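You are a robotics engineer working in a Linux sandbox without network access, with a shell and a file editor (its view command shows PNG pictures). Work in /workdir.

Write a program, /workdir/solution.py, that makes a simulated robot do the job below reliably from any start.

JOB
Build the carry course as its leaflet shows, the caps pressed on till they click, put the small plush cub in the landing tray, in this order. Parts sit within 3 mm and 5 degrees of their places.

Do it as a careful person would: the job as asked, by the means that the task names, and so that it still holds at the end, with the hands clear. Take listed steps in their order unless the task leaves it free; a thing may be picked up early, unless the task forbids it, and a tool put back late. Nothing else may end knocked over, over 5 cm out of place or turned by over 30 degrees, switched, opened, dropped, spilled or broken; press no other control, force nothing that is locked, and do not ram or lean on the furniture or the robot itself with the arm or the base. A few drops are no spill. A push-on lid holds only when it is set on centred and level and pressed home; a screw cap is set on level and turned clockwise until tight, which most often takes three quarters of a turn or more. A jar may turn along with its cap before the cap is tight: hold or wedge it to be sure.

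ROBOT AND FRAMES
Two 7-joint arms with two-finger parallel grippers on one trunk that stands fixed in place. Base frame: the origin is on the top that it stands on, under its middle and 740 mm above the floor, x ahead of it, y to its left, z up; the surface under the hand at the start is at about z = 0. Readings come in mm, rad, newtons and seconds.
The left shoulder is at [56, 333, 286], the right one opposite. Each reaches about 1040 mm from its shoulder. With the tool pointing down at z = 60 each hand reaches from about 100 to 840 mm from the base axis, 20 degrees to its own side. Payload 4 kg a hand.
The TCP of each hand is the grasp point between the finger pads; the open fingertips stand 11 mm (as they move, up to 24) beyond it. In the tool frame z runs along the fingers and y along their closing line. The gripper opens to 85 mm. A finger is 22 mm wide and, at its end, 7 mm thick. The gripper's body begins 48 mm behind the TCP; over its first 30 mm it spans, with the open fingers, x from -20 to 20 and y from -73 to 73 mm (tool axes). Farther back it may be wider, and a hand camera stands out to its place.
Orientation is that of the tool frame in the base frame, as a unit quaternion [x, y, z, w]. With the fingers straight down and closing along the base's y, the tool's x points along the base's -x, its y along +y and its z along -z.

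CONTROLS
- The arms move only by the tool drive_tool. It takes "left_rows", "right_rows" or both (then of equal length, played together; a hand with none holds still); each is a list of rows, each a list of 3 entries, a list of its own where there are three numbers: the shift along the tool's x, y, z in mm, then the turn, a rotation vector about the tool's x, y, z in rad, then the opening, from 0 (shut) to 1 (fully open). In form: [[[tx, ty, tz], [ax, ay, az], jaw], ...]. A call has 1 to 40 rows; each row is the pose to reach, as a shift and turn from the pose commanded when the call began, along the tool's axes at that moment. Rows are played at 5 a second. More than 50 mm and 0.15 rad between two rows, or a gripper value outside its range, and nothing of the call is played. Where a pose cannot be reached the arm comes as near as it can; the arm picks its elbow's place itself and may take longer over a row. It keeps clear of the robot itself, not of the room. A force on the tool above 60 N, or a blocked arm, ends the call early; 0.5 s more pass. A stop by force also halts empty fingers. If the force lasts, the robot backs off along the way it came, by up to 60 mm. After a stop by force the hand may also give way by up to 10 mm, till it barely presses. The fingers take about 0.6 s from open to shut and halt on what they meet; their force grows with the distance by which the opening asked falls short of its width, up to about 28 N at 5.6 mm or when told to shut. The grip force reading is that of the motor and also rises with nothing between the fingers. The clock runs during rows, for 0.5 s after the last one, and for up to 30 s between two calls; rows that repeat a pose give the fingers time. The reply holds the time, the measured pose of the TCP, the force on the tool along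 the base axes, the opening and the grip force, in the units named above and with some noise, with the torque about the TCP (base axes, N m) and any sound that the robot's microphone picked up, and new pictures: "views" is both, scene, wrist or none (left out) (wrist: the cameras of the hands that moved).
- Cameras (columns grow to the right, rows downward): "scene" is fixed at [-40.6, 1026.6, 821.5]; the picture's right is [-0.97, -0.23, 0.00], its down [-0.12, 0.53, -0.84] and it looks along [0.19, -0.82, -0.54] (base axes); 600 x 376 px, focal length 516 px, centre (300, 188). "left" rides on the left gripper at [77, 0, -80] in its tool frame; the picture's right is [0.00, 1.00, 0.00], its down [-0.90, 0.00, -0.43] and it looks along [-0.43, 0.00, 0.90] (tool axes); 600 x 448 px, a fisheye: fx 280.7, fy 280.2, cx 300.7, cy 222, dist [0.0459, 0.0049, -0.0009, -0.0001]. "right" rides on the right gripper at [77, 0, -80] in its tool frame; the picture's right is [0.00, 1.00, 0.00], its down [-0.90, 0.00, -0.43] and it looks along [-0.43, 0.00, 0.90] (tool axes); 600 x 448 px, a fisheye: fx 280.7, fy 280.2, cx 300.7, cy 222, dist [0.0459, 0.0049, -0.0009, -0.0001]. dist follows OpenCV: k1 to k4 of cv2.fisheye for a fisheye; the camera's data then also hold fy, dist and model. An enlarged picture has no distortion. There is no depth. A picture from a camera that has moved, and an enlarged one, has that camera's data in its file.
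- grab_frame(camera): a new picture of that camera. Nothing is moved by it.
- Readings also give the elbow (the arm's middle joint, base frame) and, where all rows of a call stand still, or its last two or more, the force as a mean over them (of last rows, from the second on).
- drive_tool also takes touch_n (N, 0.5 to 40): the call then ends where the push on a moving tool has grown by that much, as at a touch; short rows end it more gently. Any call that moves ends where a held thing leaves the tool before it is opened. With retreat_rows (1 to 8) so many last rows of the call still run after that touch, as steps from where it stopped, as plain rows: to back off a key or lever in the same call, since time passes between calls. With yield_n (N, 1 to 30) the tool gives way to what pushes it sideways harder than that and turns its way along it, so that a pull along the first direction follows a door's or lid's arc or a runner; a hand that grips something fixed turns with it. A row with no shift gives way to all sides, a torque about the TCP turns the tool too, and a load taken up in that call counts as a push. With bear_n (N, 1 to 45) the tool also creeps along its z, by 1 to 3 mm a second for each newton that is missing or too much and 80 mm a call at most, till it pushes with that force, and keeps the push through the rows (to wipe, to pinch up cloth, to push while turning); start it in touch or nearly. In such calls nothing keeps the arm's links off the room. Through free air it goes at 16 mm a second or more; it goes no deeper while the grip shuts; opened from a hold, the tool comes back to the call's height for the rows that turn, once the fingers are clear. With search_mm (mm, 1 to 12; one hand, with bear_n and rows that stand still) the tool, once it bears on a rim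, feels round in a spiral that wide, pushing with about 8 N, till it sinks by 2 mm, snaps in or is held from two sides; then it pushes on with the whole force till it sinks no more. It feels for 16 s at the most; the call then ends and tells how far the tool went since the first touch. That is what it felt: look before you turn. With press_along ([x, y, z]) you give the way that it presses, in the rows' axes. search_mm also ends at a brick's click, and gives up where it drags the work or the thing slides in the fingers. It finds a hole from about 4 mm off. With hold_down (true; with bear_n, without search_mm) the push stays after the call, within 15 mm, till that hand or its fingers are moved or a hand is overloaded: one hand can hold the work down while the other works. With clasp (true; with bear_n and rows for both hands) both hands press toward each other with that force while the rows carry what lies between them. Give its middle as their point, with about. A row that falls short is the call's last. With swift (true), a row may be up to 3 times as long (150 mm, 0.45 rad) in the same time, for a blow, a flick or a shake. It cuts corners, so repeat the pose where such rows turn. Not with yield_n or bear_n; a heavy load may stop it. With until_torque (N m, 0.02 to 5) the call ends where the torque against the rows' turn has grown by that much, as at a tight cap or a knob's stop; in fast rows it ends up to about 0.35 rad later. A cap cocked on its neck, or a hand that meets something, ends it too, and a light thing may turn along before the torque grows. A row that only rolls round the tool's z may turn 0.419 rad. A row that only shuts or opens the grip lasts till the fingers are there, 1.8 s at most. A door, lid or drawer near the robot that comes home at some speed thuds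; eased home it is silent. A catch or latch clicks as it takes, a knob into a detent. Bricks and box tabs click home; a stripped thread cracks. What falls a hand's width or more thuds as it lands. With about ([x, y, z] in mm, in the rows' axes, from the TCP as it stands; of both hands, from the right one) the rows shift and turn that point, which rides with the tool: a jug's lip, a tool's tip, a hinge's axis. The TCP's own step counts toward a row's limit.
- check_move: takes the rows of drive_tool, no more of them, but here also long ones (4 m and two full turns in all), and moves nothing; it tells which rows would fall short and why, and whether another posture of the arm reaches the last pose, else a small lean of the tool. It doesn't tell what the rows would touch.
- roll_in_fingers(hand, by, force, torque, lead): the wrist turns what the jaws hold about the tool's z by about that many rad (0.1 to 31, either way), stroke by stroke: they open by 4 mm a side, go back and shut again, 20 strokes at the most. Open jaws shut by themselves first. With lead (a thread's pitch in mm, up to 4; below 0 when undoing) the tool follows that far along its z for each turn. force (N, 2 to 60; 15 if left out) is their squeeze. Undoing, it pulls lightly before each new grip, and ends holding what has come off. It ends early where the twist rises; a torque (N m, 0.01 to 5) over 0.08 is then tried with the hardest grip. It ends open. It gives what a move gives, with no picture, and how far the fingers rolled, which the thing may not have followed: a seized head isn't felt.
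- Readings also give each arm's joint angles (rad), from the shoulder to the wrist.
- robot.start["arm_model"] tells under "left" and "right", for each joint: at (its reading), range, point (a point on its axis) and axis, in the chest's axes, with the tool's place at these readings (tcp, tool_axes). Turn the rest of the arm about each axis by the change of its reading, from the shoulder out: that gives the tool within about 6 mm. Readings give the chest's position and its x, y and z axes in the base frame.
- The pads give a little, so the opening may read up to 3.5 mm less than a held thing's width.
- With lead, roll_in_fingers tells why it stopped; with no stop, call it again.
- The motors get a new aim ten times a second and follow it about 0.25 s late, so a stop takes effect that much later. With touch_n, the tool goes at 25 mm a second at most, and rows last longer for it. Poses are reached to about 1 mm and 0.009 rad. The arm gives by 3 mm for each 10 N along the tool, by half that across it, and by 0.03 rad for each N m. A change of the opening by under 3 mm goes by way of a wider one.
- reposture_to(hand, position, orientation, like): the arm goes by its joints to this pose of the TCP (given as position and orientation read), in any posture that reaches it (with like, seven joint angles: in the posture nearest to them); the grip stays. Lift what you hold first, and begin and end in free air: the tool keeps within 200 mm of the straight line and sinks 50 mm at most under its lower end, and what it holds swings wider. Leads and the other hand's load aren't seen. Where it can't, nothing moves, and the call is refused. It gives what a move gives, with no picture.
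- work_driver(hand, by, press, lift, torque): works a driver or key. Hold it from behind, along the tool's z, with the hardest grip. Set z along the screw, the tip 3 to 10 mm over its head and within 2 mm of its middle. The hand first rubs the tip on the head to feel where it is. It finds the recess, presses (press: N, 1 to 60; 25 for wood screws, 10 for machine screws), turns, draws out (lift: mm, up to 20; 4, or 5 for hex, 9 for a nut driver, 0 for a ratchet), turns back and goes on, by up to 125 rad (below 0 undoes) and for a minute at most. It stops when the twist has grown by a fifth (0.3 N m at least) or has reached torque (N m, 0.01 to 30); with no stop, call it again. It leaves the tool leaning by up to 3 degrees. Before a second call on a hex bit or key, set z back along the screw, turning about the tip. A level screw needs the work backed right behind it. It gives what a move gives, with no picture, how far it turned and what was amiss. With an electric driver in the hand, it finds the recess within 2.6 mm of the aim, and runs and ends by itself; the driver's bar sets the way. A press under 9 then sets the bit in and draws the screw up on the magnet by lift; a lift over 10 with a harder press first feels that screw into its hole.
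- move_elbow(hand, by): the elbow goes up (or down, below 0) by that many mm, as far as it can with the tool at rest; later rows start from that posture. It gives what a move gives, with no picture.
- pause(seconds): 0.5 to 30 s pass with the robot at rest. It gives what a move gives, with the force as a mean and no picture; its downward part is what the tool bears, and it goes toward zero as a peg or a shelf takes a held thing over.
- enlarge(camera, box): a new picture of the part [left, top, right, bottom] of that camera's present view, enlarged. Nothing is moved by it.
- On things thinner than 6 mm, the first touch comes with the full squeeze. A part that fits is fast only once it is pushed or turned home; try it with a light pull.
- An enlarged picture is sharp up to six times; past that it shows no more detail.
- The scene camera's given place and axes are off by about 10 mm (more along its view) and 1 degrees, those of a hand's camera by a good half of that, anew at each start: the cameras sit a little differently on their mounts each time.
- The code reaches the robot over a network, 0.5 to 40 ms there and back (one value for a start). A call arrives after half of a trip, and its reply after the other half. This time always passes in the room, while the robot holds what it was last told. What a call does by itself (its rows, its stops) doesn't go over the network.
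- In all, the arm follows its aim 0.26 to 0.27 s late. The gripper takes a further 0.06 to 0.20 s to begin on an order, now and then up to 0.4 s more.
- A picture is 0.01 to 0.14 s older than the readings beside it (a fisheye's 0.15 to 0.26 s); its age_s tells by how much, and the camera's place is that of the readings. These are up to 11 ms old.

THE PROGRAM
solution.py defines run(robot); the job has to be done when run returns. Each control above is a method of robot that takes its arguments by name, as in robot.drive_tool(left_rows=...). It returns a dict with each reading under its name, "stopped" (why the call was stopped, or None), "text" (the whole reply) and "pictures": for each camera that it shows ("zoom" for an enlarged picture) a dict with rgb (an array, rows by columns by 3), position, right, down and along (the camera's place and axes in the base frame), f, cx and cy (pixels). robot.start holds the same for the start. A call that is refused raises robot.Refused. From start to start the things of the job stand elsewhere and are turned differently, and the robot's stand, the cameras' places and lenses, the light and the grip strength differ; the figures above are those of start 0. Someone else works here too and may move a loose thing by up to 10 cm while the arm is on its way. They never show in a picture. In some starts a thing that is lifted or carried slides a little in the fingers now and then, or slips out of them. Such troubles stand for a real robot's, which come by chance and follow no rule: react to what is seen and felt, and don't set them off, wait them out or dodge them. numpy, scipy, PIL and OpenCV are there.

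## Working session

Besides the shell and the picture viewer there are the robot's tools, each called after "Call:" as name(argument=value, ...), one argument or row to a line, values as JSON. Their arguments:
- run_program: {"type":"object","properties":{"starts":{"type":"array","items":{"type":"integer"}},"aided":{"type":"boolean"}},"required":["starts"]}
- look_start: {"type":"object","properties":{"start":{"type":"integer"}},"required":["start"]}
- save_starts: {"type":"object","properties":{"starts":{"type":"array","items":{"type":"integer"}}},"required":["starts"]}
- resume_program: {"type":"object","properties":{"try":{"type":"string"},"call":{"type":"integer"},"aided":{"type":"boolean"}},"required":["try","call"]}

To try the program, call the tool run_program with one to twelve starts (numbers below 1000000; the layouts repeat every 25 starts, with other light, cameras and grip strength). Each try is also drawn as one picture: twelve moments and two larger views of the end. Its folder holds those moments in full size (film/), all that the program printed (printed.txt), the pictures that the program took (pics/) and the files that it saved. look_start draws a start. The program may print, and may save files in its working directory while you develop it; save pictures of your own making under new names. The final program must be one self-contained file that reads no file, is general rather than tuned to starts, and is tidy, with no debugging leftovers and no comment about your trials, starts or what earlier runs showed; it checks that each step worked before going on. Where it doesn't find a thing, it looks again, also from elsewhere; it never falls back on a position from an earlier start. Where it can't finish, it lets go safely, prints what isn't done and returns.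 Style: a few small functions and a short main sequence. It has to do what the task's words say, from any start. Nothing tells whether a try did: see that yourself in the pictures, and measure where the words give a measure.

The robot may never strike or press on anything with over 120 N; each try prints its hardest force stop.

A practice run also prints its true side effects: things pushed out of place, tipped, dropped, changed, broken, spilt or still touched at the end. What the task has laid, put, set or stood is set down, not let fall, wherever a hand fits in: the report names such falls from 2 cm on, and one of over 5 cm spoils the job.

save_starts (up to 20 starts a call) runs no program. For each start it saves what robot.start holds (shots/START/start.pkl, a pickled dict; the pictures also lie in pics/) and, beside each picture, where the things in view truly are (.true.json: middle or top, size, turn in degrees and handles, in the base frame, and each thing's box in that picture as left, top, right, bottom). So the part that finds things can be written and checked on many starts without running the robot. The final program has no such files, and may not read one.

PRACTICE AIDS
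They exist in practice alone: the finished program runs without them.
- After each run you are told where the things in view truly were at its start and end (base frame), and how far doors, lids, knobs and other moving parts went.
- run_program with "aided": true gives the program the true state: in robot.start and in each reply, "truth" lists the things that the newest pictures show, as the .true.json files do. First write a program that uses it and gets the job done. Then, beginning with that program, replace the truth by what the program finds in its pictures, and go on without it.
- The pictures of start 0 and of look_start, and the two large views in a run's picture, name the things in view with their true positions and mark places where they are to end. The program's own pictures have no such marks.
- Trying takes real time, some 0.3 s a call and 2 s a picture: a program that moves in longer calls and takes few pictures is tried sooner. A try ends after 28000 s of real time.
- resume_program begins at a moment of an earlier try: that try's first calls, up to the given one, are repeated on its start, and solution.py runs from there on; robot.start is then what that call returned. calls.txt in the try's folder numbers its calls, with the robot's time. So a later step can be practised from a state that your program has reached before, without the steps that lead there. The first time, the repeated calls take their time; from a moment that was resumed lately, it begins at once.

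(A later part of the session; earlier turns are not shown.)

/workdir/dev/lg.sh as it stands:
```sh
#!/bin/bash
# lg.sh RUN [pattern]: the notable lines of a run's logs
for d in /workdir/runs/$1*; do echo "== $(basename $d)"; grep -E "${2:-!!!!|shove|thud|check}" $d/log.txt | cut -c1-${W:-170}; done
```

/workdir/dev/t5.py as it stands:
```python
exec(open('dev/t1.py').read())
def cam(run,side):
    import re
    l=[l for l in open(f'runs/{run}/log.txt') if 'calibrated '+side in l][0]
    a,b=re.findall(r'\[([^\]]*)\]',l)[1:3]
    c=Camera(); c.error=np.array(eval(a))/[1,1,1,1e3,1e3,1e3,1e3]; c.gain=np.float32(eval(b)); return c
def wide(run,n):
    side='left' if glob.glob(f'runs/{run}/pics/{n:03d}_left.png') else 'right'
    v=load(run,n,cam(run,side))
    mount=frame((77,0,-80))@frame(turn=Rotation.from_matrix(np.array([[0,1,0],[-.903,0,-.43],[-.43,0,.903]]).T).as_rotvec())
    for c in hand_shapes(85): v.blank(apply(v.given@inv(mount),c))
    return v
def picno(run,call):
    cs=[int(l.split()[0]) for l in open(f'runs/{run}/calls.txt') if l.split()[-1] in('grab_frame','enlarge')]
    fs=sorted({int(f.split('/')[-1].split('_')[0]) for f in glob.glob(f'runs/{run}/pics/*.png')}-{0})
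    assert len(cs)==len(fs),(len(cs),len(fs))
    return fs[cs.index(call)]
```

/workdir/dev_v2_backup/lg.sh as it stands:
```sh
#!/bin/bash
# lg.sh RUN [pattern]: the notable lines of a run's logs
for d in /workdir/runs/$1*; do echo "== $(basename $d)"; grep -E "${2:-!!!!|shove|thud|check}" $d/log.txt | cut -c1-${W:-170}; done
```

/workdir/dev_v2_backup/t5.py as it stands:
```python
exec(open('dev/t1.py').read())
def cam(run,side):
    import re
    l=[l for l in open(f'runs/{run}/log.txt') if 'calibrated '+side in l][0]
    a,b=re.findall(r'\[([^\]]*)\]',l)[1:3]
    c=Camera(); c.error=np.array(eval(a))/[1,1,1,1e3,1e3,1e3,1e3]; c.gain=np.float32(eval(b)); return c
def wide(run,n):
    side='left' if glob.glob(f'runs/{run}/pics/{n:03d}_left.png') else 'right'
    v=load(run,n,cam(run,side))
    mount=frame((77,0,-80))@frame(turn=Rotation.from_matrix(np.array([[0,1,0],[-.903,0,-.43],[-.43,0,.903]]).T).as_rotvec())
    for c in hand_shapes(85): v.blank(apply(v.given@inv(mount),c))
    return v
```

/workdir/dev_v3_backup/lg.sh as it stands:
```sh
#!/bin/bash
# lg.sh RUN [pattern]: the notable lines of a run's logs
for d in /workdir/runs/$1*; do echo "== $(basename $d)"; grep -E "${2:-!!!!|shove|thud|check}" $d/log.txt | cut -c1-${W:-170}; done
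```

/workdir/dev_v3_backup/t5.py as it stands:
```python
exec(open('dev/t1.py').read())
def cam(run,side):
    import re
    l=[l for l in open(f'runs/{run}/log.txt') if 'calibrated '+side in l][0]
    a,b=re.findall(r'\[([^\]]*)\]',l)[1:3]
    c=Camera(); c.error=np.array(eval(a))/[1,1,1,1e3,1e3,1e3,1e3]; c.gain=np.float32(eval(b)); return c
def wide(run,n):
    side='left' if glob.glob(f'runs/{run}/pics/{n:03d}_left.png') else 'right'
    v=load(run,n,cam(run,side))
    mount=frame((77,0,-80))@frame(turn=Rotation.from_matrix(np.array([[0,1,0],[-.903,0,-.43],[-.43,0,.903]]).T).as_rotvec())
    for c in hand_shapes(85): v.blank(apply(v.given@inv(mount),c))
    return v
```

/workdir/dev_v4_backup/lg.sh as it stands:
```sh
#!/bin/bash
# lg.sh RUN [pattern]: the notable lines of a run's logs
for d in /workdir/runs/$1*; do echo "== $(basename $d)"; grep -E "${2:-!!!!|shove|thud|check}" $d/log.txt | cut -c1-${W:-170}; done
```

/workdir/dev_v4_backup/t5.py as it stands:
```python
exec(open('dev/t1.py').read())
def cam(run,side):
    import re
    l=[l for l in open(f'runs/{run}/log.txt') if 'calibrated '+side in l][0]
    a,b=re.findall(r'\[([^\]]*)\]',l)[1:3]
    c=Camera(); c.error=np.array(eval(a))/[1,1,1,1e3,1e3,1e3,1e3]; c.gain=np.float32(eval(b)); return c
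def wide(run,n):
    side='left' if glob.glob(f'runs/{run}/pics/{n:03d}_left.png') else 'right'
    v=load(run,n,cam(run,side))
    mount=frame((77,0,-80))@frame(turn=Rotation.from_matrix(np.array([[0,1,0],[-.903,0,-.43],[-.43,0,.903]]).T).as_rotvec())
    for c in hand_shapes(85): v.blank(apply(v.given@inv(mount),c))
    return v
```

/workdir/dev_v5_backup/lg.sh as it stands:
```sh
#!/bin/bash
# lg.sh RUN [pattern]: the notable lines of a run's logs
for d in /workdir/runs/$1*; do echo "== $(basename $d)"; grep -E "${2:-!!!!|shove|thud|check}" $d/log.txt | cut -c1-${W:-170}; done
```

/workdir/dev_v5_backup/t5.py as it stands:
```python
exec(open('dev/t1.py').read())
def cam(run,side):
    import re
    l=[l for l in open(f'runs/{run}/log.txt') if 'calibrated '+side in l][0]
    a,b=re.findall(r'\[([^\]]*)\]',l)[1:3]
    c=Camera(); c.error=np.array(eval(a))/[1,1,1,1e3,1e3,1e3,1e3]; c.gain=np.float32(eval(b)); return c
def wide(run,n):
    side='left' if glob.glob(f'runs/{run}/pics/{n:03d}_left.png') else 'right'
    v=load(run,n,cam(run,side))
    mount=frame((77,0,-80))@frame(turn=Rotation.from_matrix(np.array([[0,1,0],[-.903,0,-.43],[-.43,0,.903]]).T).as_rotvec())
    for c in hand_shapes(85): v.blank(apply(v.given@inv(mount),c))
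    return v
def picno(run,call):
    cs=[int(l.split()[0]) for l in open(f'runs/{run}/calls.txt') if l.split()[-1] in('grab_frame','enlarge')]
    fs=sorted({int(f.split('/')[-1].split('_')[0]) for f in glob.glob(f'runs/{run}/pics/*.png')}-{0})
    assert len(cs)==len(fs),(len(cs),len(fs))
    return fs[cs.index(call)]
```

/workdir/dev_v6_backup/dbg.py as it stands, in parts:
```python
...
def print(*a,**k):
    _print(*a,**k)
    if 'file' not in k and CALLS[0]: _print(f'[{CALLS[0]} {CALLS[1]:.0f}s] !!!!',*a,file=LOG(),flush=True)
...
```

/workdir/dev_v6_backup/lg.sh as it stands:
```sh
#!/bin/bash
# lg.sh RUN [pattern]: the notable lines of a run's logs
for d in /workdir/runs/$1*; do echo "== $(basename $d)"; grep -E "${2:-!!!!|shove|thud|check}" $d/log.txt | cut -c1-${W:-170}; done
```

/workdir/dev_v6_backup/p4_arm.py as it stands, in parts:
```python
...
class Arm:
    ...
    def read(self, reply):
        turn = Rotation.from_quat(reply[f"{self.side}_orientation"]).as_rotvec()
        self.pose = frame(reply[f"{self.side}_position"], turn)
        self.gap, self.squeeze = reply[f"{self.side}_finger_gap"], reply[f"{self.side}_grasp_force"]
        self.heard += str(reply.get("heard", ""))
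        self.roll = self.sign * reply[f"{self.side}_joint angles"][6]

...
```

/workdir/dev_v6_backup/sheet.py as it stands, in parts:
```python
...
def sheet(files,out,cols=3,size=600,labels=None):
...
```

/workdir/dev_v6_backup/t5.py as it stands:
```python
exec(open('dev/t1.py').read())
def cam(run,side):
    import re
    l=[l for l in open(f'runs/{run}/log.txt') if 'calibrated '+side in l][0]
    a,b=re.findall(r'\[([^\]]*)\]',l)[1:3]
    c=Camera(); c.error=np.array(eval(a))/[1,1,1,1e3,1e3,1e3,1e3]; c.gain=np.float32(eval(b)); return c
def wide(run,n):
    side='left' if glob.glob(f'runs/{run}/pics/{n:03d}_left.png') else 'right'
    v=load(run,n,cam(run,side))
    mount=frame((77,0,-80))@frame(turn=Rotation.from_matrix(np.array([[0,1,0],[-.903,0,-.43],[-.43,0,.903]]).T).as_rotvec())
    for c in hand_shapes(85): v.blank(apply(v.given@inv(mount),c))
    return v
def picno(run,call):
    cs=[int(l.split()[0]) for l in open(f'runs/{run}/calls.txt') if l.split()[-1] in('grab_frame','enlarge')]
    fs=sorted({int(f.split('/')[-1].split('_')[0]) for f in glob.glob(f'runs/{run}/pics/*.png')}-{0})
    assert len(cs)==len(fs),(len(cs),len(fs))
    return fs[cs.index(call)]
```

```bash
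cd /workdir; sed -n '/^\[383 /,/^\[445 /p' runs/032_start65/log.txt | cut -c1-220; cat dev/t22.py; grep -n -E "grab_frame|enlarge" runs/032_start65/calls.txt | sed -n '/ 38[0-9]/,$p' | head -20
```

```text
[383 575s] chosen right 31.45 (272.7,-96.0,68.4 y180.0 t24.0) (320.7,-119.1,72.4 y90.0 t24.0) 56
[387 583s]    drive right {'touch_n': 8} [305.4, -95.7, 145.0] F [-0.9, -0.2, -1.1] gap 56.6  
[389 584s] !!!! the cub is no longer where it was; trying again
[391 589s]    drive right {'touch_n': 15} [327.4, -96.4, 191.8] F [-0.9, -0.2, -0.2] gap 71.0  
[400 602s] sight book (633.0,339.0,0.0 y3.0 t0.0)
[400 602s] sight cap (173.4,160.8,0.0 y-0.0 t0.0)
[400 602s] sight cap (195.9,58.6,0.0 y-0.0 t0.0)
[400 602s] sight cub (279.0,-111.0,16.0 y-6.0 t0.0)
[400 602s] sight cub (279.0,-111.0,16.0 y-6.0 t0.0)
[400 602s] offers [('right', 0, None), ('left', 0, None)]
[400 602s] shove -8.7 (340.6,-126.5,74.4 y165.0 t0.0) (287.5,-112.3,74.4 y165.0 t0.0) False
[404 614s]    drive left {'touch_n': 8} [339.9, -127.0, 136.7] F [-0.5, -0.2, -0.3] gap 0.0  
[405 616s]    drive left {'touch_n': 6} [340.5, -126.9, 99.3] F [-0.2, -0.2, 0.4] gap 0.0  
[406 618s]    drive left {'touch_n': 4} [340.1, -126.3, 74.7] F [0.7, -0.3, 0.1] gap 0.0  
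[407 622s]    drive left {'touch_n': 35} [306.3, -118.1, 74.5] F [0.7, -0.7, -0.1] gap 0.0  
[408 625s]    drive left {'touch_n': 35} [286.9, -112.8, 74.6] F [0.4, -0.2, 0.0] gap 0.0  
[415 633s] sight book (633.0,339.0,0.0 y3.0 t0.0)
[415 633s] sight cap (173.4,160.8,0.0 y-0.0 t0.0)
[415 633s] sight cap (196.0,58.6,0.0 y-0.0 t0.0)
[415 633s] sight cub (297.0,-84.0,16.0 y-18.0 t0.0)
[415 633s] sight cub (297.0,-84.0,16.0 y-18.0 t0.0)
[415 633s] offers [('right', 0, None), ('left', 0, None)]
[415 633s] shove -3.34 (223.9,-85.9,62.0 y180.0 t0.0) (243.9,-85.9,62.0 y180.0 t0.0) False
[419 645s]    drive left {'touch_n': 8} [224.6, -86.4, 125.2] F [0.6, -1.0, 0.3] gap 0.0  
[420 648s]    drive left {'touch_n': 6} [223.5, -86.4, 87.3] F [0.0, -1.1, -0.3] gap 0.0  
[421 650s]    drive left {'touch_n': 4} [223.3, -85.8, 61.5] F [-0.3, 0.2, -0.1] gap 0.0  
[422 653s]    drive left {'touch_n': 35} [243.1, -85.7, 62.6] F [0.1, -0.1, -0.3] gap 0.0  
[429 662s] sight book (633.0,339.0,0.0 y3.0 t0.0)
[429 662s] sight cap (196.1,58.6,0.0 y-0.0 t0.0)
[429 662s] sight cap (173.5,160.7,0.0 y-0.0 t0.0)
[429 662s] sight cub (297.0,-84.0,16.0 y-18.0 t0.0)
[429 662s] sight cub (297.0,-84.0,16.0 y-18.0 t0.0)
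[429 662s] offers [('right', 0, None), ('left', 0, None)]
[429 662s] shove -3.34 (223.9,-85.9,62.0 y180.0 t0.0) (243.9,-85.9,62.0 y180.0 t0.0) False
[433 674s]    drive left {'touch_n': 8} [223.5, -86.7, 121.7] F [0.2, 0.2, 0.7] gap 0.0  
[434 676s]    drive left {'touch_n': 6} [224.0, -85.7, 86.6] F [0.2, 0.0, -0.4] gap 0.0  
[435 678s]    drive left {'touch_n': 4} [223.7, -86.0, 62.0] F [0.2, 0.0, -1.2] gap 0.0  
[436 681s]    drive left {'touch_n': 35} [244.1, -84.8, 62.2] F [-0.2, 0.2, 0.2] gap 0.0  
[443 690s] sight book (633.0,339.0,0.0 y3.0 t0.0)
[443 690s] sight cap (173.6,160.9,0.0 y-0.0 t0.0)
[443 690s] sight cap (196.2,58.6,0.0 y-0.0 t0.0)
[443 690s] sight cub (297.0,-84.0,16.0 y-18.0 t0.0)
[443 690s] sight cub (297.0,-84.0,16.0 y-18.0 t0.0)
[443 690s] offers [('right', 0, None), ('left', 0, None)]
[443 690s] shove -3.34 (223.9,-85.9,62.0 y180.0 t0.0) (243.9,-85.9,62.0 y180.0 t0.0) False
[447 704s]    drive left {'touch_n': 8} [223.2, -87.3, 121.9] F [1.0, 0.3, 0.2] gap 0.2  
[448 706s]    drive left {'touch_n': 6} [223.9, -85.6, 86.6] F [-0.1, 0.4, 0.3] gap 0.2  
[449 708s]    drive left {'touch_n': 4} [224.3, -85.8, 61.7] F [0.5, -0.6, 0.2] gap 0.2  
[450 711s]    drive left {'touch_n': 35} [244.1, -86.5, 61.6] F [-0.2, -0.8, 0.0] gap 0.2  
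[457 720s] sight book (633.0,339.0,0.0 y3.0 t0.0)
[457 720s] sight cap (173.5,161.2,0.0 y-0.0 t0.0)
[457 720s] sight cap (196.2,58.7,0.0 y-0.0 t0.0)
[457 720s] sight cub (297.0,-84.0,16.0 y-18.0 t0.0)
[457 720s] sight cub (297.0,-84.0,16.0 y-18.0 t0.0)
[457 720s] offers [('right', 0, None), ('left', 0, None)]
[457 720s] shove -3.34 (223.9,-85.9,62.0 y180.0 t0.0) (243.9,-85.9,62.0 y180.0 t0.0) False
[461 733s]    drive left {'touch_n': 8} [222.8, -87.3, 122.5] F [0.0, -0.7, -0.9] gap 0.0  
[462 736s]    drive left {'touch_n': 6} [224.2, -86.5, 86.6] F [0.7, 1.2, 0.3] gap 0.0  
[463 738s]    drive left {'touch_n': 4} [224.1, -85.7, 62.3] F [0.1, -0.5, 0.6] gap 0.0  
[464 741s]    drive left {'touch_n': 35} [243.4, -86.1, 62.0] F [0.5, -0.3, 0.4] gap 0.0  
[471 750s] sight book (633.0,339.0,0.0 y3.0 t0.0)
[471 750s] sight cap (173.8,160.9,0.0 y-0.0 t0.0)
[471 750s] sight cap (196.4,58.7,0.0 y-0.0 t0.0)
[471 750s] sight cub (297.0,-84.0,16.0 y-18.0 t0.0)
[471 750s] sight cub (297.0,-84.0,16.0 y-18.0 t0.0)
[471 750s] offers [('right', 0, None), ('left', 0, None)]
[471 750s] shove -3.34 (223.9,-85.9,62.0 y180.0 t0.0) (243.9,-85.9,62.0 y180.0 t0.0) False
[475 763s]    drive left {'touch_n': 8} [221.0, -86.0, 123.0] F [-0.8, -1.0, -0.3] gap 0.1  
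[476 765s]    drive left {'touch_n': 6} [223.4, -85.6, 86.3] F [-0.2, -0.7, -0.3] gap 0.1  
[477 767s]    drive left {'touch_n': 4} [223.5, -85.9, 61.9] F [0.6, 0.2, -0.9] gap 0.1  
[478 770s]    drive left {'touch_n': 35} [243.2, -85.8, 61.8] F [-0.8, 0.5, -0.3] gap 0.1  
[485 779s] sight book (633.0,339.0,0.0 y3.0 t0.0)
[485 779s] sight cap (173.3,161.0,0.0 y-0.0 t0.0)
[485 779s] sight cap (196.0,58.7,0.0 y-0.0 t0.0)
[485 779s] sight cub (297.0,-84.0,16.0 y-18.0 t0.0)
[485 779s] sight cub (297.0,-84.0,16.0 y-18.0 t0.0)
[485 779s] offers [('right', 0, None), ('left', 0, None)]
[485 779s] shove -3.34 (223.9,-85.9,62.0 y180.0 t0.0) (243.9,-85.9,62.0 y180.0 t0.0) False
[489 792s]    drive left {'touch_n': 8} [221.3, -84.4, 121.1] F [-0.4, -0.4, -0.1] gap 0.1  
[490 794s]    drive left {'touch_n': 6} [224.0, -85.9, 86.9] F [0.8, 0.2, 0.2] gap 0.1  
[491 796s]    drive left {'touch_n': 4} [224.3, -86.3, 62.4] F [0.4, 0.0, -0.5] gap 0.1  
[492 799s]    drive left {'touch_n': 35} [244.0, -85.4, 62.3] F [0.3, 0.0, 1.0] gap 0.1  
[499 808s] sight book (633.0,339.0,0.0 y3.0 t0.0)
[499 808s] sight cap (173.4,161.1,0.0 y-0.0 t0.0)
[499 808s] sight cap (196.1,58.8,0.0 y-0.0 t0.0)
[499 808s] sight cub (297.0,-84.0,16.0 y-18.0 t0.0)
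[499 808s] sight cub (297.0,-84.0,16.0 y-18.0 t0.0)
[499 808s] offers [('right', 0, None), ('left', 0, None)]
[499 808s] shove -3.34 (223.9,-85.9,62.0 y180.0 t0.0) (243.9,-85.9,62.0 y180.0 t0.0) False
[503 820s]    drive left {'touch_n': 8} [224.2, -87.1, 121.4] F [-1.0, 0.7, -0.7] gap 0.0  
[504 822s]    drive left {'touch_n': 6} [224.0, -86.3, 86.5] F [-1.3, 0.2, -0.2] gap 0.0  
[505 825s]    drive left {'touch_n': 4} [224.2, -85.6, 61.7] F [-1.1, -0.4, -0.4] gap 0.0  
[506 828s]    drive left {'touch_n': 35} [244.1, -86.1, 61.7] F [0.0, -0.1, 0.5] gap 0.0  
[513 837s] sight book (633.0,339.0,0.0 y3.0 t0.0)
[513 837s] sight cap (173.4,161.1,0.0 y-0.0 t0.0)
[513 837s] sight cap (196.1,58.6,0.0 y-0.0 t0.0)
[513 837s] sight cub (297.0,-84.0,16.0 y-18.0 t0.0)
[513 837s] sight cub (297.0,-84.0,16.0 y-18.0 t0.0)
[513 837s] offers [('right', 0, None), ('left', 0, None)]
[513 837s] shove -3.34 (223.9,-85.9,62.0 y180.0 t0.0) (243.9,-85.9,62.0 y180.0 t0.0) False
[517 851s]    drive left {'touch_n': 8} [223.4, -85.6, 121.8] F [-0.2, -0.1, -0.4] gap 0.0  
[518 853s]    drive left {'touch_n': 6} [223.8, -84.9, 86.6] F [-0.1, -0.2, -0.2] gap 0.0  
[520 856s]    drive left {'touch_n': 4} [223.6, -86.7, 61.3] F [-0.3, 0.5, -0.6] gap 0.0  
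[521 859s]    drive left {'touch_n': 35} [243.8, -86.6, 61.8] F [-0.1, 0.1, 0.6] gap 0.0  
[528 868s] sight book (633.0,339.0,0.0 y3.0 t0.0)
[528 868s] sight cap (173.3,161.1,0.0 y-0.0 t0.0)
[528 868s] sight cap (196.1,58.7,0.0 y-0.0 t0.0)
[528 868s] sight cub (297.0,-84.0,16.0 y-18.0 t0.0)
[528 868s] sight cub (297.0,-84.0,16.0 y-18.0 t0.0)
[528 868s] offers [('right', 0, None), ('left', 0, None)]
[528 868s] shove -3.34 (223.9,-85.9,62.0 y180.0 t0.0) (243.9,-85.9,62.0 y180.0 t0.0) False
[532 882s]    drive left {'touch_n': 8} [223.8, -88.5, 120.1] F [0.5, -0.1, 0.0] gap 0.3  
[533 884s]    drive left {'touch_n': 6} [223.8, -86.1, 86.9] F [-0.2, 0.5, 0.4] gap 0.3  
[534 886s]    drive left {'touch_n': 4} [223.8, -85.7, 62.0] F [0.5, -0.2, -0.1] gap 0.3  
[535 889s]    drive left {'touch_n': 35} [244.1, -86.2, 62.4] F [0.2, 0.0, 0.1] gap 0.3  
[542 898s] sight book (633.0,339.0,0.0 y3.0 t0.0)
[542 898s] sight cap (173.4,161.0,0.0 y-0.0 t0.0)
[542 898s] sight cap (196.0,58.8,0.0 y-0.0 t0.0)
[542 898s] sight cub (297.0,-84.0,16.0 y-18.0 t0.0)
[542 898s] sight cub (297.0,-84.0,16.0 y-18.0 t0.0)
[542 898s] offers [('right', 0, None), ('left', 0, None)]
[542 898s] shove -3.34 (223.9,-85.9,62.0 y180.0 t0.0) (243.9,-85.9,62.0 y180.0 t0.0) False
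[546 911s]    drive left {'touch_n': 8} [226.6, -85.8, 122.8] F [0.0, 0.4, 0.3] gap 0.1  
[547 913s]    drive left {'touch_n': 6} [224.2, -85.9, 86.3] F [-0.3, 0.4, -0.6] gap 0.1  
[548 915s]    drive left {'touch_n': 4} [224.4, -85.9, 62.1] F [-0.3, -0.3, 0.2] gap 0.1  
[549 918s]    drive left {'touch_n': 35} [243.9, -86.9, 62.2] F [-0.6, -0.5, 0.0] gap 0.1  
[556 927s] sight book (633.0,339.0,0.0 y3.0 t0.0)
[556 927s] sight cap (196.0,58.7,0.0 y-0.0 t0.0)
[556 927s] sight cap (173.3,161.0,0.0 y-0.0 t0.0)
[556 927s] sight cub (297.0,-84.0,16.0 y-18.0 t0.0)
[556 927s] sight cub (297.0,-84.0,16.0 y-18.0 t0.0)
[556 927s] offers [('right', 0, None), ('left', 0, None)]
[556 927s] shove -3.34 (223.9,-85.9,62.0 y180.0 t0.0) (243.9,-85.9,62.0 y180.0 t0.0) False
[560 942s]    drive left {'touch_n': 8} [225.0, -87.3, 121.2] F [-0.3, -0.2, 0.1] gap 0.0  
[561 944s]    drive left {'touch_n': 6} [224.8, -86.6, 86.5] F [-0.4, 0.5, 0.5] gap 0.0  
[563 948s]    drive left {'touch_n': 4} [223.0, -86.6, 61.9] F [-0.4, -0.6, -0.4] gap 0.0  
[564 950s]    drive left {'touch_n': 35} [243.3, -85.2, 62.0] F [0.1, 0.7, -0.4] gap 0.0  
[571 959s] sight book (633.0,339.0,0.0 y3.0 t0.0)
[571 959s] sight cap (195.8,58.4,0.0 y-0.0 t0.0)
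[571 959s] sight cap (173.0,160.7,0.0 y-0.0 t0.0)
[571 959s] sight cub (297.0,-84.0,16.0 y-18.0 t0.0)
[571 959s] sight cub (297.0,-84.0,16.0 y-18.0 t0.0)
[571 959s] offers [('right', 0, None), ('left', 0, None)]
[571 959s] shove -3.34 (223.9,-85.9,62.0 y180.0 t0.0) (243.9,-85.9,62.0 y180.0 t0.0) False
[575 972s]    drive left {'touch_n': 8} [224.7, -86.8, 122.3] F [0.2, -0.7, 0.2] gap 0.0  
[576 974s]    drive left {'touch_n': 6} [224.4, -85.2, 86.5] F [-0.3, 0.0, -0.7] gap 0.0  
[578 978s]    drive left {'touch_n': 4} [223.8, -86.0, 61.9] F [0.1, 0.2, -0.9] gap 0.0  
[579 980s]    drive left {'touch_n': 35} [243.3, -86.7, 62.0] F [-0.3, 1.0, 0.0] gap 0.0  
[586 990s] sight book (633.0,339.0,0.0 y3.0 t0.0)
[586 990s] sight cap (195.7,58.4,0.0 y-0.0 t0.0)
[586 990s] sight cap (173.1,160.7,0.0 y-0.0 t0.0)
[586 990s] sight cub (297.0,-84.0,16.0 y-18.0 t0.0)
[586 990s] sight cub (297.0,-84.0,16.0 y-18.0 t0.0)
[586 990s] offers [('right', 0, None), ('left', 0, None)]
[586 990s] shove -3.34 (223.9,-85.9,62.0 y180.0 t0.0) (243.9,-85.9,62.0 y180.0 t0.0) False
[590 1002s]    drive left {'touch_n': 8} [224.4, -86.8, 122.6] F [0.6, -0.4, -0.1] gap 0.0  
[591 1005s]    drive left {'touch_n': 6} [222.8, -85.7, 87.1] F [0.2, 0.0, 0.2] gap 0.0  
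[593 1008s]    drive left {'touch_n': 4} [225.1, -85.4, 61.7] F [-0.1, -1.0, 0.6] gap 0.0  
[594 1011s]    drive left {'touch_n': 35} [245.0, -86.2, 62.3] F [0.2, -0.5, 1.1] gap 0.0  
[601 1020s] sight book (633.0,339.0,0.0 y3.0 t0.0)
[601 1020s] sight cap (173.3,161.0,0.0 y-0.0 t0.0)
[601 1020s] sight cap (196.0,58.5,0.0 y-0.0 t0.0)
[601 1020s] sight cub (297.0,-84.0,16.0 y-18.0 t0.0)
[601 1020s] sight cub (297.0,-84.0,16.0 y-18.0 t0.0)
[601 1020s] offers [('right', 0, None), ('left', 0, None)]
[601 1020s] shove -3.34 (223.9,-85.9,62.0 y180.0 t0.0) (243.9,-85.9,62.0 y180.0 t0.0) False
[605 1032s]    drive left {'touch_n': 8} [226.4, -85.1, 121.3] F [0.7, -0.5, 0.3] gap 0.0  
[606 1035s]    drive left {'touch_n': 6} [223.9, -85.9, 86.8] F [-0.7, 0.1, -0.4] gap 0.0  
[607 1037s]    drive left {'touch_n': 4} [224.3, -86.3, 61.4] F [0.0, -0.2, 0.9] gap 0.0  
[608 1040s]    drive left {'touch_n': 35} [244.2, -85.4, 61.7] F [0.3, 0.3, -0.8] gap 0.0  
[615 1049s] sight book (633.0,339.0,0.0 y3.0 t0.0)
[615 1049s] sight cap (196.2,58.8,0.0 y-0.0 t0.0)
[615 1049s] sight cap (173.5,161.0,0.0 y-0.0 t0.0)
[615 1049s] sight cub (297.0,-84.0,16.0 y-18.0 t0.0)
[615 1049s] sight cub (297.0,-84.0,16.0 y-18.0 t0.0)
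[615 1049s] offers [('right', 0, None), ('left', 0, None)]
[615 1049s] shove -3.34 (223.9,-85.9,62.0 y180.0 t0.0) (243.9,-85.9,62.0 y180.0 t0.0) False
[619 1063s]    drive left {'touch_n': 8} [223.7, -87.3, 120.6] F [-0.1, 0.2, -0.2] gap 0.0  
[620 1065s]    drive left {'touch_n': 6} [223.6, -85.1, 86.7] F [0.1, 0.0, -0.5] gap 0.0  
[622 1068s]    drive left {'touch_n': 4} [224.1, -86.3, 61.3] F [-0.8, -1.2, 0.7] gap 0.0  
[623 1071s]    drive left {'touch_n': 35} [244.8, -86.2, 62.0] F [0.5, -0.1, -0.4] gap 0.0  
[630 1080s] sight book (633.0,339.0,0.0 y3.0 t0.0)
[630 1080s] sight cap (196.2,58.8,0.0 y-0.0 t0.0)
[630 1080s] sight cap (173.6,160.9,0.0 y-0.0 t0.0)
[630 1080s] sight cub (297.0,-84.0,16.0 y-18.0 t0.0)
[630 1080s] sight cub (297.0,-84.0,16.0 y-18.0 t0.0)
[630 1080s] offers [('right', 0, None), ('left', 0, None)]
[630 1080s] shove -3.34 (223.9,-85.9,62.0 y180.0 t0.0) (243.9,-85.9,62.0 y180.0 t0.0) False
[634 1094s]    drive left {'touch_n': 8} [223.8, -85.1, 119.9] F [-0.3, 0.5, 0.4] gap 0.0  
[635 1096s]    drive left {'touch_n': 6} [223.7, -86.1, 86.4] F [0.2, 0.0, -0.3] gap 0.0  
[636 1098s]    drive left {'touch_n': 4} [224.7, -85.1, 61.1] F [-0.3, 0.3, -0.8] gap 0.0  
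[637 1101s]    drive left {'touch_n': 35} [244.0, -86.3, 62.8] F [-0.1, -0.2, -0.4] gap 0.0  
[644 1110s] sight book (633.0,339.0,0.0 y3.0 t0.0)
[644 1110s] sight cap (173.4,160.7,0.0 y-0.0 t0.0)
[644 1110s] sight cap (196.3,58.4,0.0 y-0.0 t0.0)
[644 1110s] sight cub (297.0,-84.0,16.0 y-18.0 t0.0)
[644 1110s] sight cub (297.0,-84.0,16.0 y-18.0 t0.0)
[644 1110s] offers [('right', 0, None), ('left', 0, None)]
[644 1110s] shove -3.34 (223.9,-85.9,62.0 y180.0 t0.0) (243.9,-85.9,62.0 y180.0 t0.0) False
[648 1122s]    drive left {'touch_n': 8} [224.4, -85.3, 121.0] F [-0.3, 0.4, 0.3] gap 0.2  
[649 1125s]    drive left {'touch_n': 6} [224.5, -85.5, 86.8] F [0.7, 0.3, -0.4] gap 0.2  
[650 1127s]    drive left {'touch_n': 4} [224.5, -86.1, 62.0] F [0.1, 0.3, -0.6] gap 0.2  
[651 1130s]    drive left {'touch_n': 35} [244.0, -86.4, 61.8] F [0.5, 0.9, -0.1] gap 0.2  
[658 1139s] sight book (633.0,339.0,0.0 y3.0 t0.0)
[658 1139s] sight cap (196.2,58.4,0.0 y-0.0 t0.0)
[658 1139s] sight cap (173.6,160.7,0.0 y-0.0 t0.0)
[658 1139s] sight cub (297.0,-84.0,16.0 y-18.0 t0.0)
[658 1139s] sight cub (297.0,-84.0,16.0 y-18.0 t0.0)
[658 1139s] offers [('right', 0, None), ('left', 0, None)]
[658 1139s] shove -3.34 (223.9,-85.9,62.0 y180.0 t0.0) (243.9,-85.9,62.0 y180.0 t0.0) False
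[662 1152s]    drive left {'touch_n': 8} [223.8, -86.6, 121.9] F [0.1, 0.2, 0.7] gap 0.2  
[663 1154s]    drive left {'touch_n': 6} [223.5, -85.1, 86.5] F [0.8, 0.4, -0.4] gap 0.2  
[665 1158s]    drive left {'touch_n': 4} [223.4, -86.0, 61.6] F [-0.7, -0.6, -0.1] gap 0.2  
[666 1160s]    drive left {'touch_n': 35} [244.6, -85.8, 61.8] F [-0.2, 0.2, 0.2] gap 0.2  
[673 1169s] sight book (633.0,339.0,0.0 y3.0 t0.0)
[673 1169s] sight cap (173.6,160.8,0.0 y-0.0 t0.0)
[673 1169s] sight cap (196.2,58.5,0.0 y-0.0 t0.0)
[673 1169s] sight cub (297.0,-84.0,16.0 y-18.0 t0.0)
[673 1169s] sight cub (297.0,-84.0,16.0 y-18.0 t0.0)
[673 1169s] offers [('right', 0, None), ('left', 0, None)]
[673 1169s] shove -3.34 (223.9,-85.9,62.0 y180.0 t0.0) (243.9,-85.9,62.0 y180.0 t0.0) False
[677 1182s]    drive left {'touch_n': 8} [223.6, -85.9, 120.4] F [-0.5, 0.1, -0.5] gap 0.3  
[678 1184s]    drive left {'touch_n': 6} [224.3, -84.6, 86.7] F [-0.5, 0.4, 0.2] gap 0.3  
[680 1187s]    drive left {'touch_n': 4} [223.4, -86.9, 61.3] F [0.7, -0.3, -0.5] gap 0.3  
[681 1190s]    drive left {'touch_n': 35} [243.7, -86.4, 61.2] F [0.8, 0.2, 0.0] gap 0.3  
[688 1199s] sight book (633.0,339.0,0.0 y3.0 t0.0)
[688 1199s] sight cap (196.2,58.7,0.0 y-0.0 t0.0)
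[688 1199s] sight cap (173.4,160.9,0.0 y-0.0 t0.0)
[688 1199s] sight cub (297.0,-84.0,16.0 y-18.0 t0.0)
[688 1199s] sight cub (297.0,-84.0,16.0 y-18.0 t0.0)
[688 1199s] offers [('right', 0, None), ('left', 0, None)]
[688 1199s] shove -3.34 (223.9,-85.9,62.0 y180.0 t0.0) (243.9,-85.9,62.0 y180.0 t0.0) False
[692 1211s]    drive left {'touch_n': 8} [224.9, -85.7, 122.0] F [-0.4, 0.1, -0.4] gap 0.0  
[693 1214s]    drive left {'touch_n': 6} [223.2, -86.5, 87.3] F [-1.2, 0.2, 0.0] gap 0.0  
[695 1217s]    drive left {'touch_n': 4} [225.1, -87.1, 62.1] F [-0.3, -0.6, 0.0] gap 0.0  
[696 1220s]    drive left {'touch_n': 35} [244.4, -85.5, 62.2] F [-0.3, 0.5, 0.5] gap 0.0  
[703 1229s] sight book (633.0,339.0,0.0 y3.0 t0.0)
[703 1229s] sight cap (173.3,161.1,0.0 y-0.0 t0.0)
[703 1229s] sight cap (196.0,58.8,0.0 y-0.0 t0.0)
[703 1229s] sight cub (297.0,-84.0,16.0 y-18.0 t0.0)
[703 1229s] sight cub (297.0,-84.0,16.0 y-18.0 t0.0)
[703 1229s] offers [('right', 0, None), ('left', 0, None)]
[703 1229s] shove -3.34 (223.9,-85.9,62.0 y180.0 t0.0) (243.9,-85.9,62.0 y180.0 t0.0) False
[707 1245s]    drive left {'touch_n': 8} [223.6, -84.5, 120.6] F [0.4, -0.1, 0.0] gap 0.0  
[708 1247s]    drive left {'touch_n': 6} [224.1, -86.2, 86.9] F [0.5, -0.1, -0.5] gap 0.0  
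[709 1250s]    drive left {'touch_n': 4} [222.9, -85.5, 62.2] F [0.2, -0.5, -0.5] gap 0.0  
[710 1252s]    drive left {'touch_n': 35} [244.0, -86.1, 62.0] F [-1.0, 0.9, 0.1] gap 0.0  
[711 1254s] !!!! FAILED the cub could not be put in its place
[711 1254s] !!!! The course is built and the cub lies in the tray.
exec(open('dev/t5.py').read())
run=sys.argv[1]; ims=[];lab=[]
for c in map(int,sys.argv[2:]):
    n=picno(run,c); f=glob.glob(f'runs/{run}/pics/{n:03d}_*.png')[0]
    ims.append(f); lab.append(f'{c} '+f.split('/')[-1])
sheet(ims,'v/a.png',3,600,lab)
260:260 380.9 s enlarge
272:272 403.9 s enlarge
277:277 410.2 s enlarge
284:284 418.8 s enlarge
291:291 429.6 s enlarge
299:299 442.5 s grab_frame
301:301 446.6 s enlarge
303:303 447.9 s enlarge
309:309 458.6 s grab_frame
315:315 469.5 s grab_frame
317:317 473.1 s enlarge
320:320 475.4 s enlarge
333:333 494.2 s enlarge
337:337 499.7 s enlarge
345:345 512.0 s enlarge
352:352 523.7 s enlarge
358:358 531.4 s grab_frame
365:365 540.8 s grab_frame
382:382 575.3 s grab_frame
389:389 584.3 s grab_frame
```

```bash
cd /workdir; W=200 dev/lg.sh 032_start67 '!!!!|shove|sight cub|chosen|DROPPED' | uniq -f2 | tail -60 | awk '!s[$3$4$5$6$7$8$9]++' | tail -30;  W=200 dev/lg.sh 032_start54 '!!!!|shove|sight cub|chosen|DROPPED' | awk '!s[$3$4$5$6$7$8$9]++' | tail -30
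```

```text
[194 278s] chosen left 12.11 (204.9,347.6,31.4 y-136.2 t24.0) (341.2,0.2,152.4 y-180.0 t24.0) 38
[229 324s] sight cub (321.0,126.0,16.0 y102.0 t0.0)
[239 341s] sight cub (324.0,129.0,16.0 y96.0 t0.0)
[254 365s] chosen right 7.89 (303.3,-380.7,33.0 y-119.0 t0.0) (340.6,-199.0,49.0 y-180.0 t0.0) 26
[287 411s] sight cub (324.0,126.0,16.0 y96.0 t0.0)
[288 411s] chosen left 10.1 (325.3,114.1,56.0 y-84.0 t0.0) (320.6,-112.8,60.0 y90.0 t0.0) 85
[299 435s] DROPPED cub (343.3,-32.0,179.4 y-25.2 t0.0) None
[300 436s] !!!! the cub is not in the fingers; trying again
[311 453s] sight cub (279.0,-15.0,16.0 y24.0 t0.0)
[311 453s] shove 19.92 (322.5,-78.4,76.7 y-60.0 t37.2) (295.0,-30.8,76.7 y-60.0 t37.2) False
[432 716s] sight cub (279.0,-18.0,16.0 y24.0 t0.0)
[432 716s] shove 18.2 (342.3,-30.1,76.7 y180.0 t37.2) (287.3,-30.1,76.7 y180.0 t37.2) False
[460 768s] sight cub (270.0,-24.0,16.0 y12.0 t0.0)
[460 768s] shove 8.57 (333.6,-37.3,76.7 y180.0 t37.2) (278.6,-37.3,76.7 y180.0 t37.2) False
[489 824s] sight cub (267.0,-24.0,16.0 y6.0 t0.0)
[489 824s] shove 6.73 (330.4,-37.9,76.7 y180.0 t37.2) (275.4,-37.9,76.7 y180.0 t37.2) False
[574 990s] sight cub (267.0,-24.0,16.0 y12.0 t0.0)
[574 990s] shove 6.96 (330.6,-37.3,76.7 y180.0 t37.2) (275.6,-37.3,76.7 y180.0 t37.2) False
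[631 1104s] sight cub (264.0,-24.0,16.0 y6.0 t0.0)
[631 1104s] shove 8.88 (327.4,-37.9,76.7 y180.0 t37.2) (272.4,-37.9,76.7 y180.0 t37.2) False
[717 1272s] sight cub (264.0,-21.0,16.0 y6.0 t0.0)
[717 1272s] shove 9.38 (327.4,-34.9,76.7 y180.0 t37.2) (272.4,-34.9,76.7 y180.0 t37.2) False
[773 1383s] sight cub (261.0,-24.0,16.0 y-0.0 t0.0)
[777 1396s] shove 8.84 (324.0,-38.5,76.7 y180.0 t37.2) (269.0,-38.5,76.7 y180.0 t37.2) False
[859 1556s] sight cub (258.0,-24.0,16.0 y-0.0 t0.0)
[863 1569s] shove 8.11 (321.0,-38.5,76.7 y180.0 t37.2) (266.0,-38.5,76.7 y180.0 t37.2) False
[888 1614s] sight cub (258.0,-24.0,16.0 y-6.0 t0.0)
[892 1627s] shove 6.23 (321.4,-39.2,76.7 y180.0 t37.2) (266.4,-39.2,76.7 y180.0 t37.2) False
[930 1704s] !!!! FAILED the cub could not be put in its place
[930 1704s] !!!! The course is built and the cub lies in the tray.
[308 452s] chosen right 4.1 (228.8,79.6,57.8 y162.0 t12.0) (121.8,165.6,41.8 y-119.9 t12.0) 85
[314 460s] !!!! the cub is no longer where it was; trying again
[331 493s] sight cub (243.0,72.0,16.0 y-18.0 t0.0)
[341 516s] chosen right 10.23 (228.8,76.6,57.8 y162.0 t12.0) (121.8,165.6,41.8 y-119.9 t12.0) 85
[364 558s] sight cub (249.0,72.0,16.0 y-12.0 t0.0)
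[373 580s] chosen right 12.39 (131.1,186.3,42.4 y-90.2 t24.0) (319.9,-119.7,62.4 y-89.9 t24.0) 85
[374 580s] chosen right 16.26 (234.4,75.1,67.8 y168.0 t12.0) (129.3,163.7,51.8 y-89.9 t12.0) 85
[407 645s] chosen right 16.86 (231.6,75.7,56.0 y162.0 t0.0) (123.3,168.2,40.0 y-119.9 t0.0) 85
[440 709s] chosen right 22.86 (231.6,75.7,56.0 y162.0 t0.0) (123.3,168.2,40.0 y-119.9 t0.0) 85
[473 774s] chosen right 27.23 (228.8,76.6,67.8 y162.0 t12.0) (121.8,165.6,51.8 y-119.9 t12.0) 85
[506 839s] chosen right 28.86 (231.6,75.7,56.0 y162.0 t0.0) (123.3,168.2,40.0 y-119.9 t0.0) 85
[539 903s] chosen right 30.96 (222.0,81.8,66.6 y162.0 t46.0) (320.0,-148.1,70.6 y-89.9 t46.0) 85
[562 946s] sight cub (246.0,72.0,16.0 y-12.0 t0.0)
[572 968s] chosen right 40.09 (231.4,75.1,49.8 y168.0 t12.0) (129.3,163.7,33.8 y-89.9 t12.0) 85
[605 1034s] chosen right 28.26 (234.4,75.1,67.8 y168.0 t12.0) (129.3,163.7,51.8 y-89.9 t12.0) 85
[638 1099s] chosen right 46.09 (231.4,75.1,49.8 y168.0 t12.0) (129.3,163.7,33.8 y-89.9 t12.0) 85
[671 1165s] chosen right 36.96 (222.0,81.8,66.6 y162.0 t46.0) (320.0,-148.1,70.6 y-89.9 t46.0) 85
[704 1231s] chosen right 52.09 (231.4,75.1,49.8 y168.0 t12.0) (129.3,163.7,33.8 y-89.9 t12.0) 85
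[737 1297s] chosen right 51.23 (228.8,76.6,67.8 y162.0 t12.0) (121.8,165.6,51.8 y-119.9 t12.0) 85
[770 1362s] chosen right 52.86 (231.6,75.7,56.0 y162.0 t0.0) (123.3,168.2,40.0 y-119.9 t0.0) 85
[803 1428s] chosen right 58.7 (228.7,75.7,68.4 y168.0 t24.0) (129.3,160.9,52.4 y-89.9 t24.0) 85
[836 1495s] chosen right 58.86 (231.6,75.7,56.0 y162.0 t0.0) (123.3,168.2,40.0 y-119.9 t0.0) 85
[869 1561s] chosen right 46.26 (234.4,75.1,67.8 y168.0 t12.0) (129.3,163.7,51.8 y-89.9 t12.0) 85
[934 1702s] sight cub (282.0,-84.0,16.0 y-156.0 t0.0)
[934 1702s] shove 0.65 (348.1,-105.6,62.0 y165.0 t0.0) (328.8,-100.4,62.0 y165.0 t0.0) False
[965 1768s] chosen right 52.26 (234.4,75.1,67.8 y168.0 t12.0) (129.3,163.7,51.8 y-89.9 t12.0) 85
[1063 1971s] chosen right 54.96 (222.0,81.8,66.6 y162.0 t46.0) (320.0,-148.1,70.6 y-89.9 t46.0) 85
[1096 2036s] chosen right 64.86 (231.6,75.7,56.0 y162.0 t0.0) (123.3,168.2,40.0 y-119.9 t0.0) 85
[1105 2050s] !!!! FAILED the cub could not be put in its place
[1105 2050s] !!!! The course is built and the cub lies in the tray.
```

```bash
cd /workdir; python3 - <<'E'
exec(open('dev/t5.py').read())
ims=[];lab=[]
for run,cs in (('032_start65',(358,382,389,400,415)),('032_start67',(311,888)),('032_start54',(331,))):
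    for c in cs:
        try:
            n=picno(run,c); f=glob.glob(f'runs/{run}/pics/{n:03d}_*.png')[0]
            ims.append(f); lab.append(f'{run} {c} '+f.split('/')[-1])
        except Exception as e: print(run,c,e)
sheet(ims,'v/a.png',3,600,lab)
E
```

```text
(no output)
```

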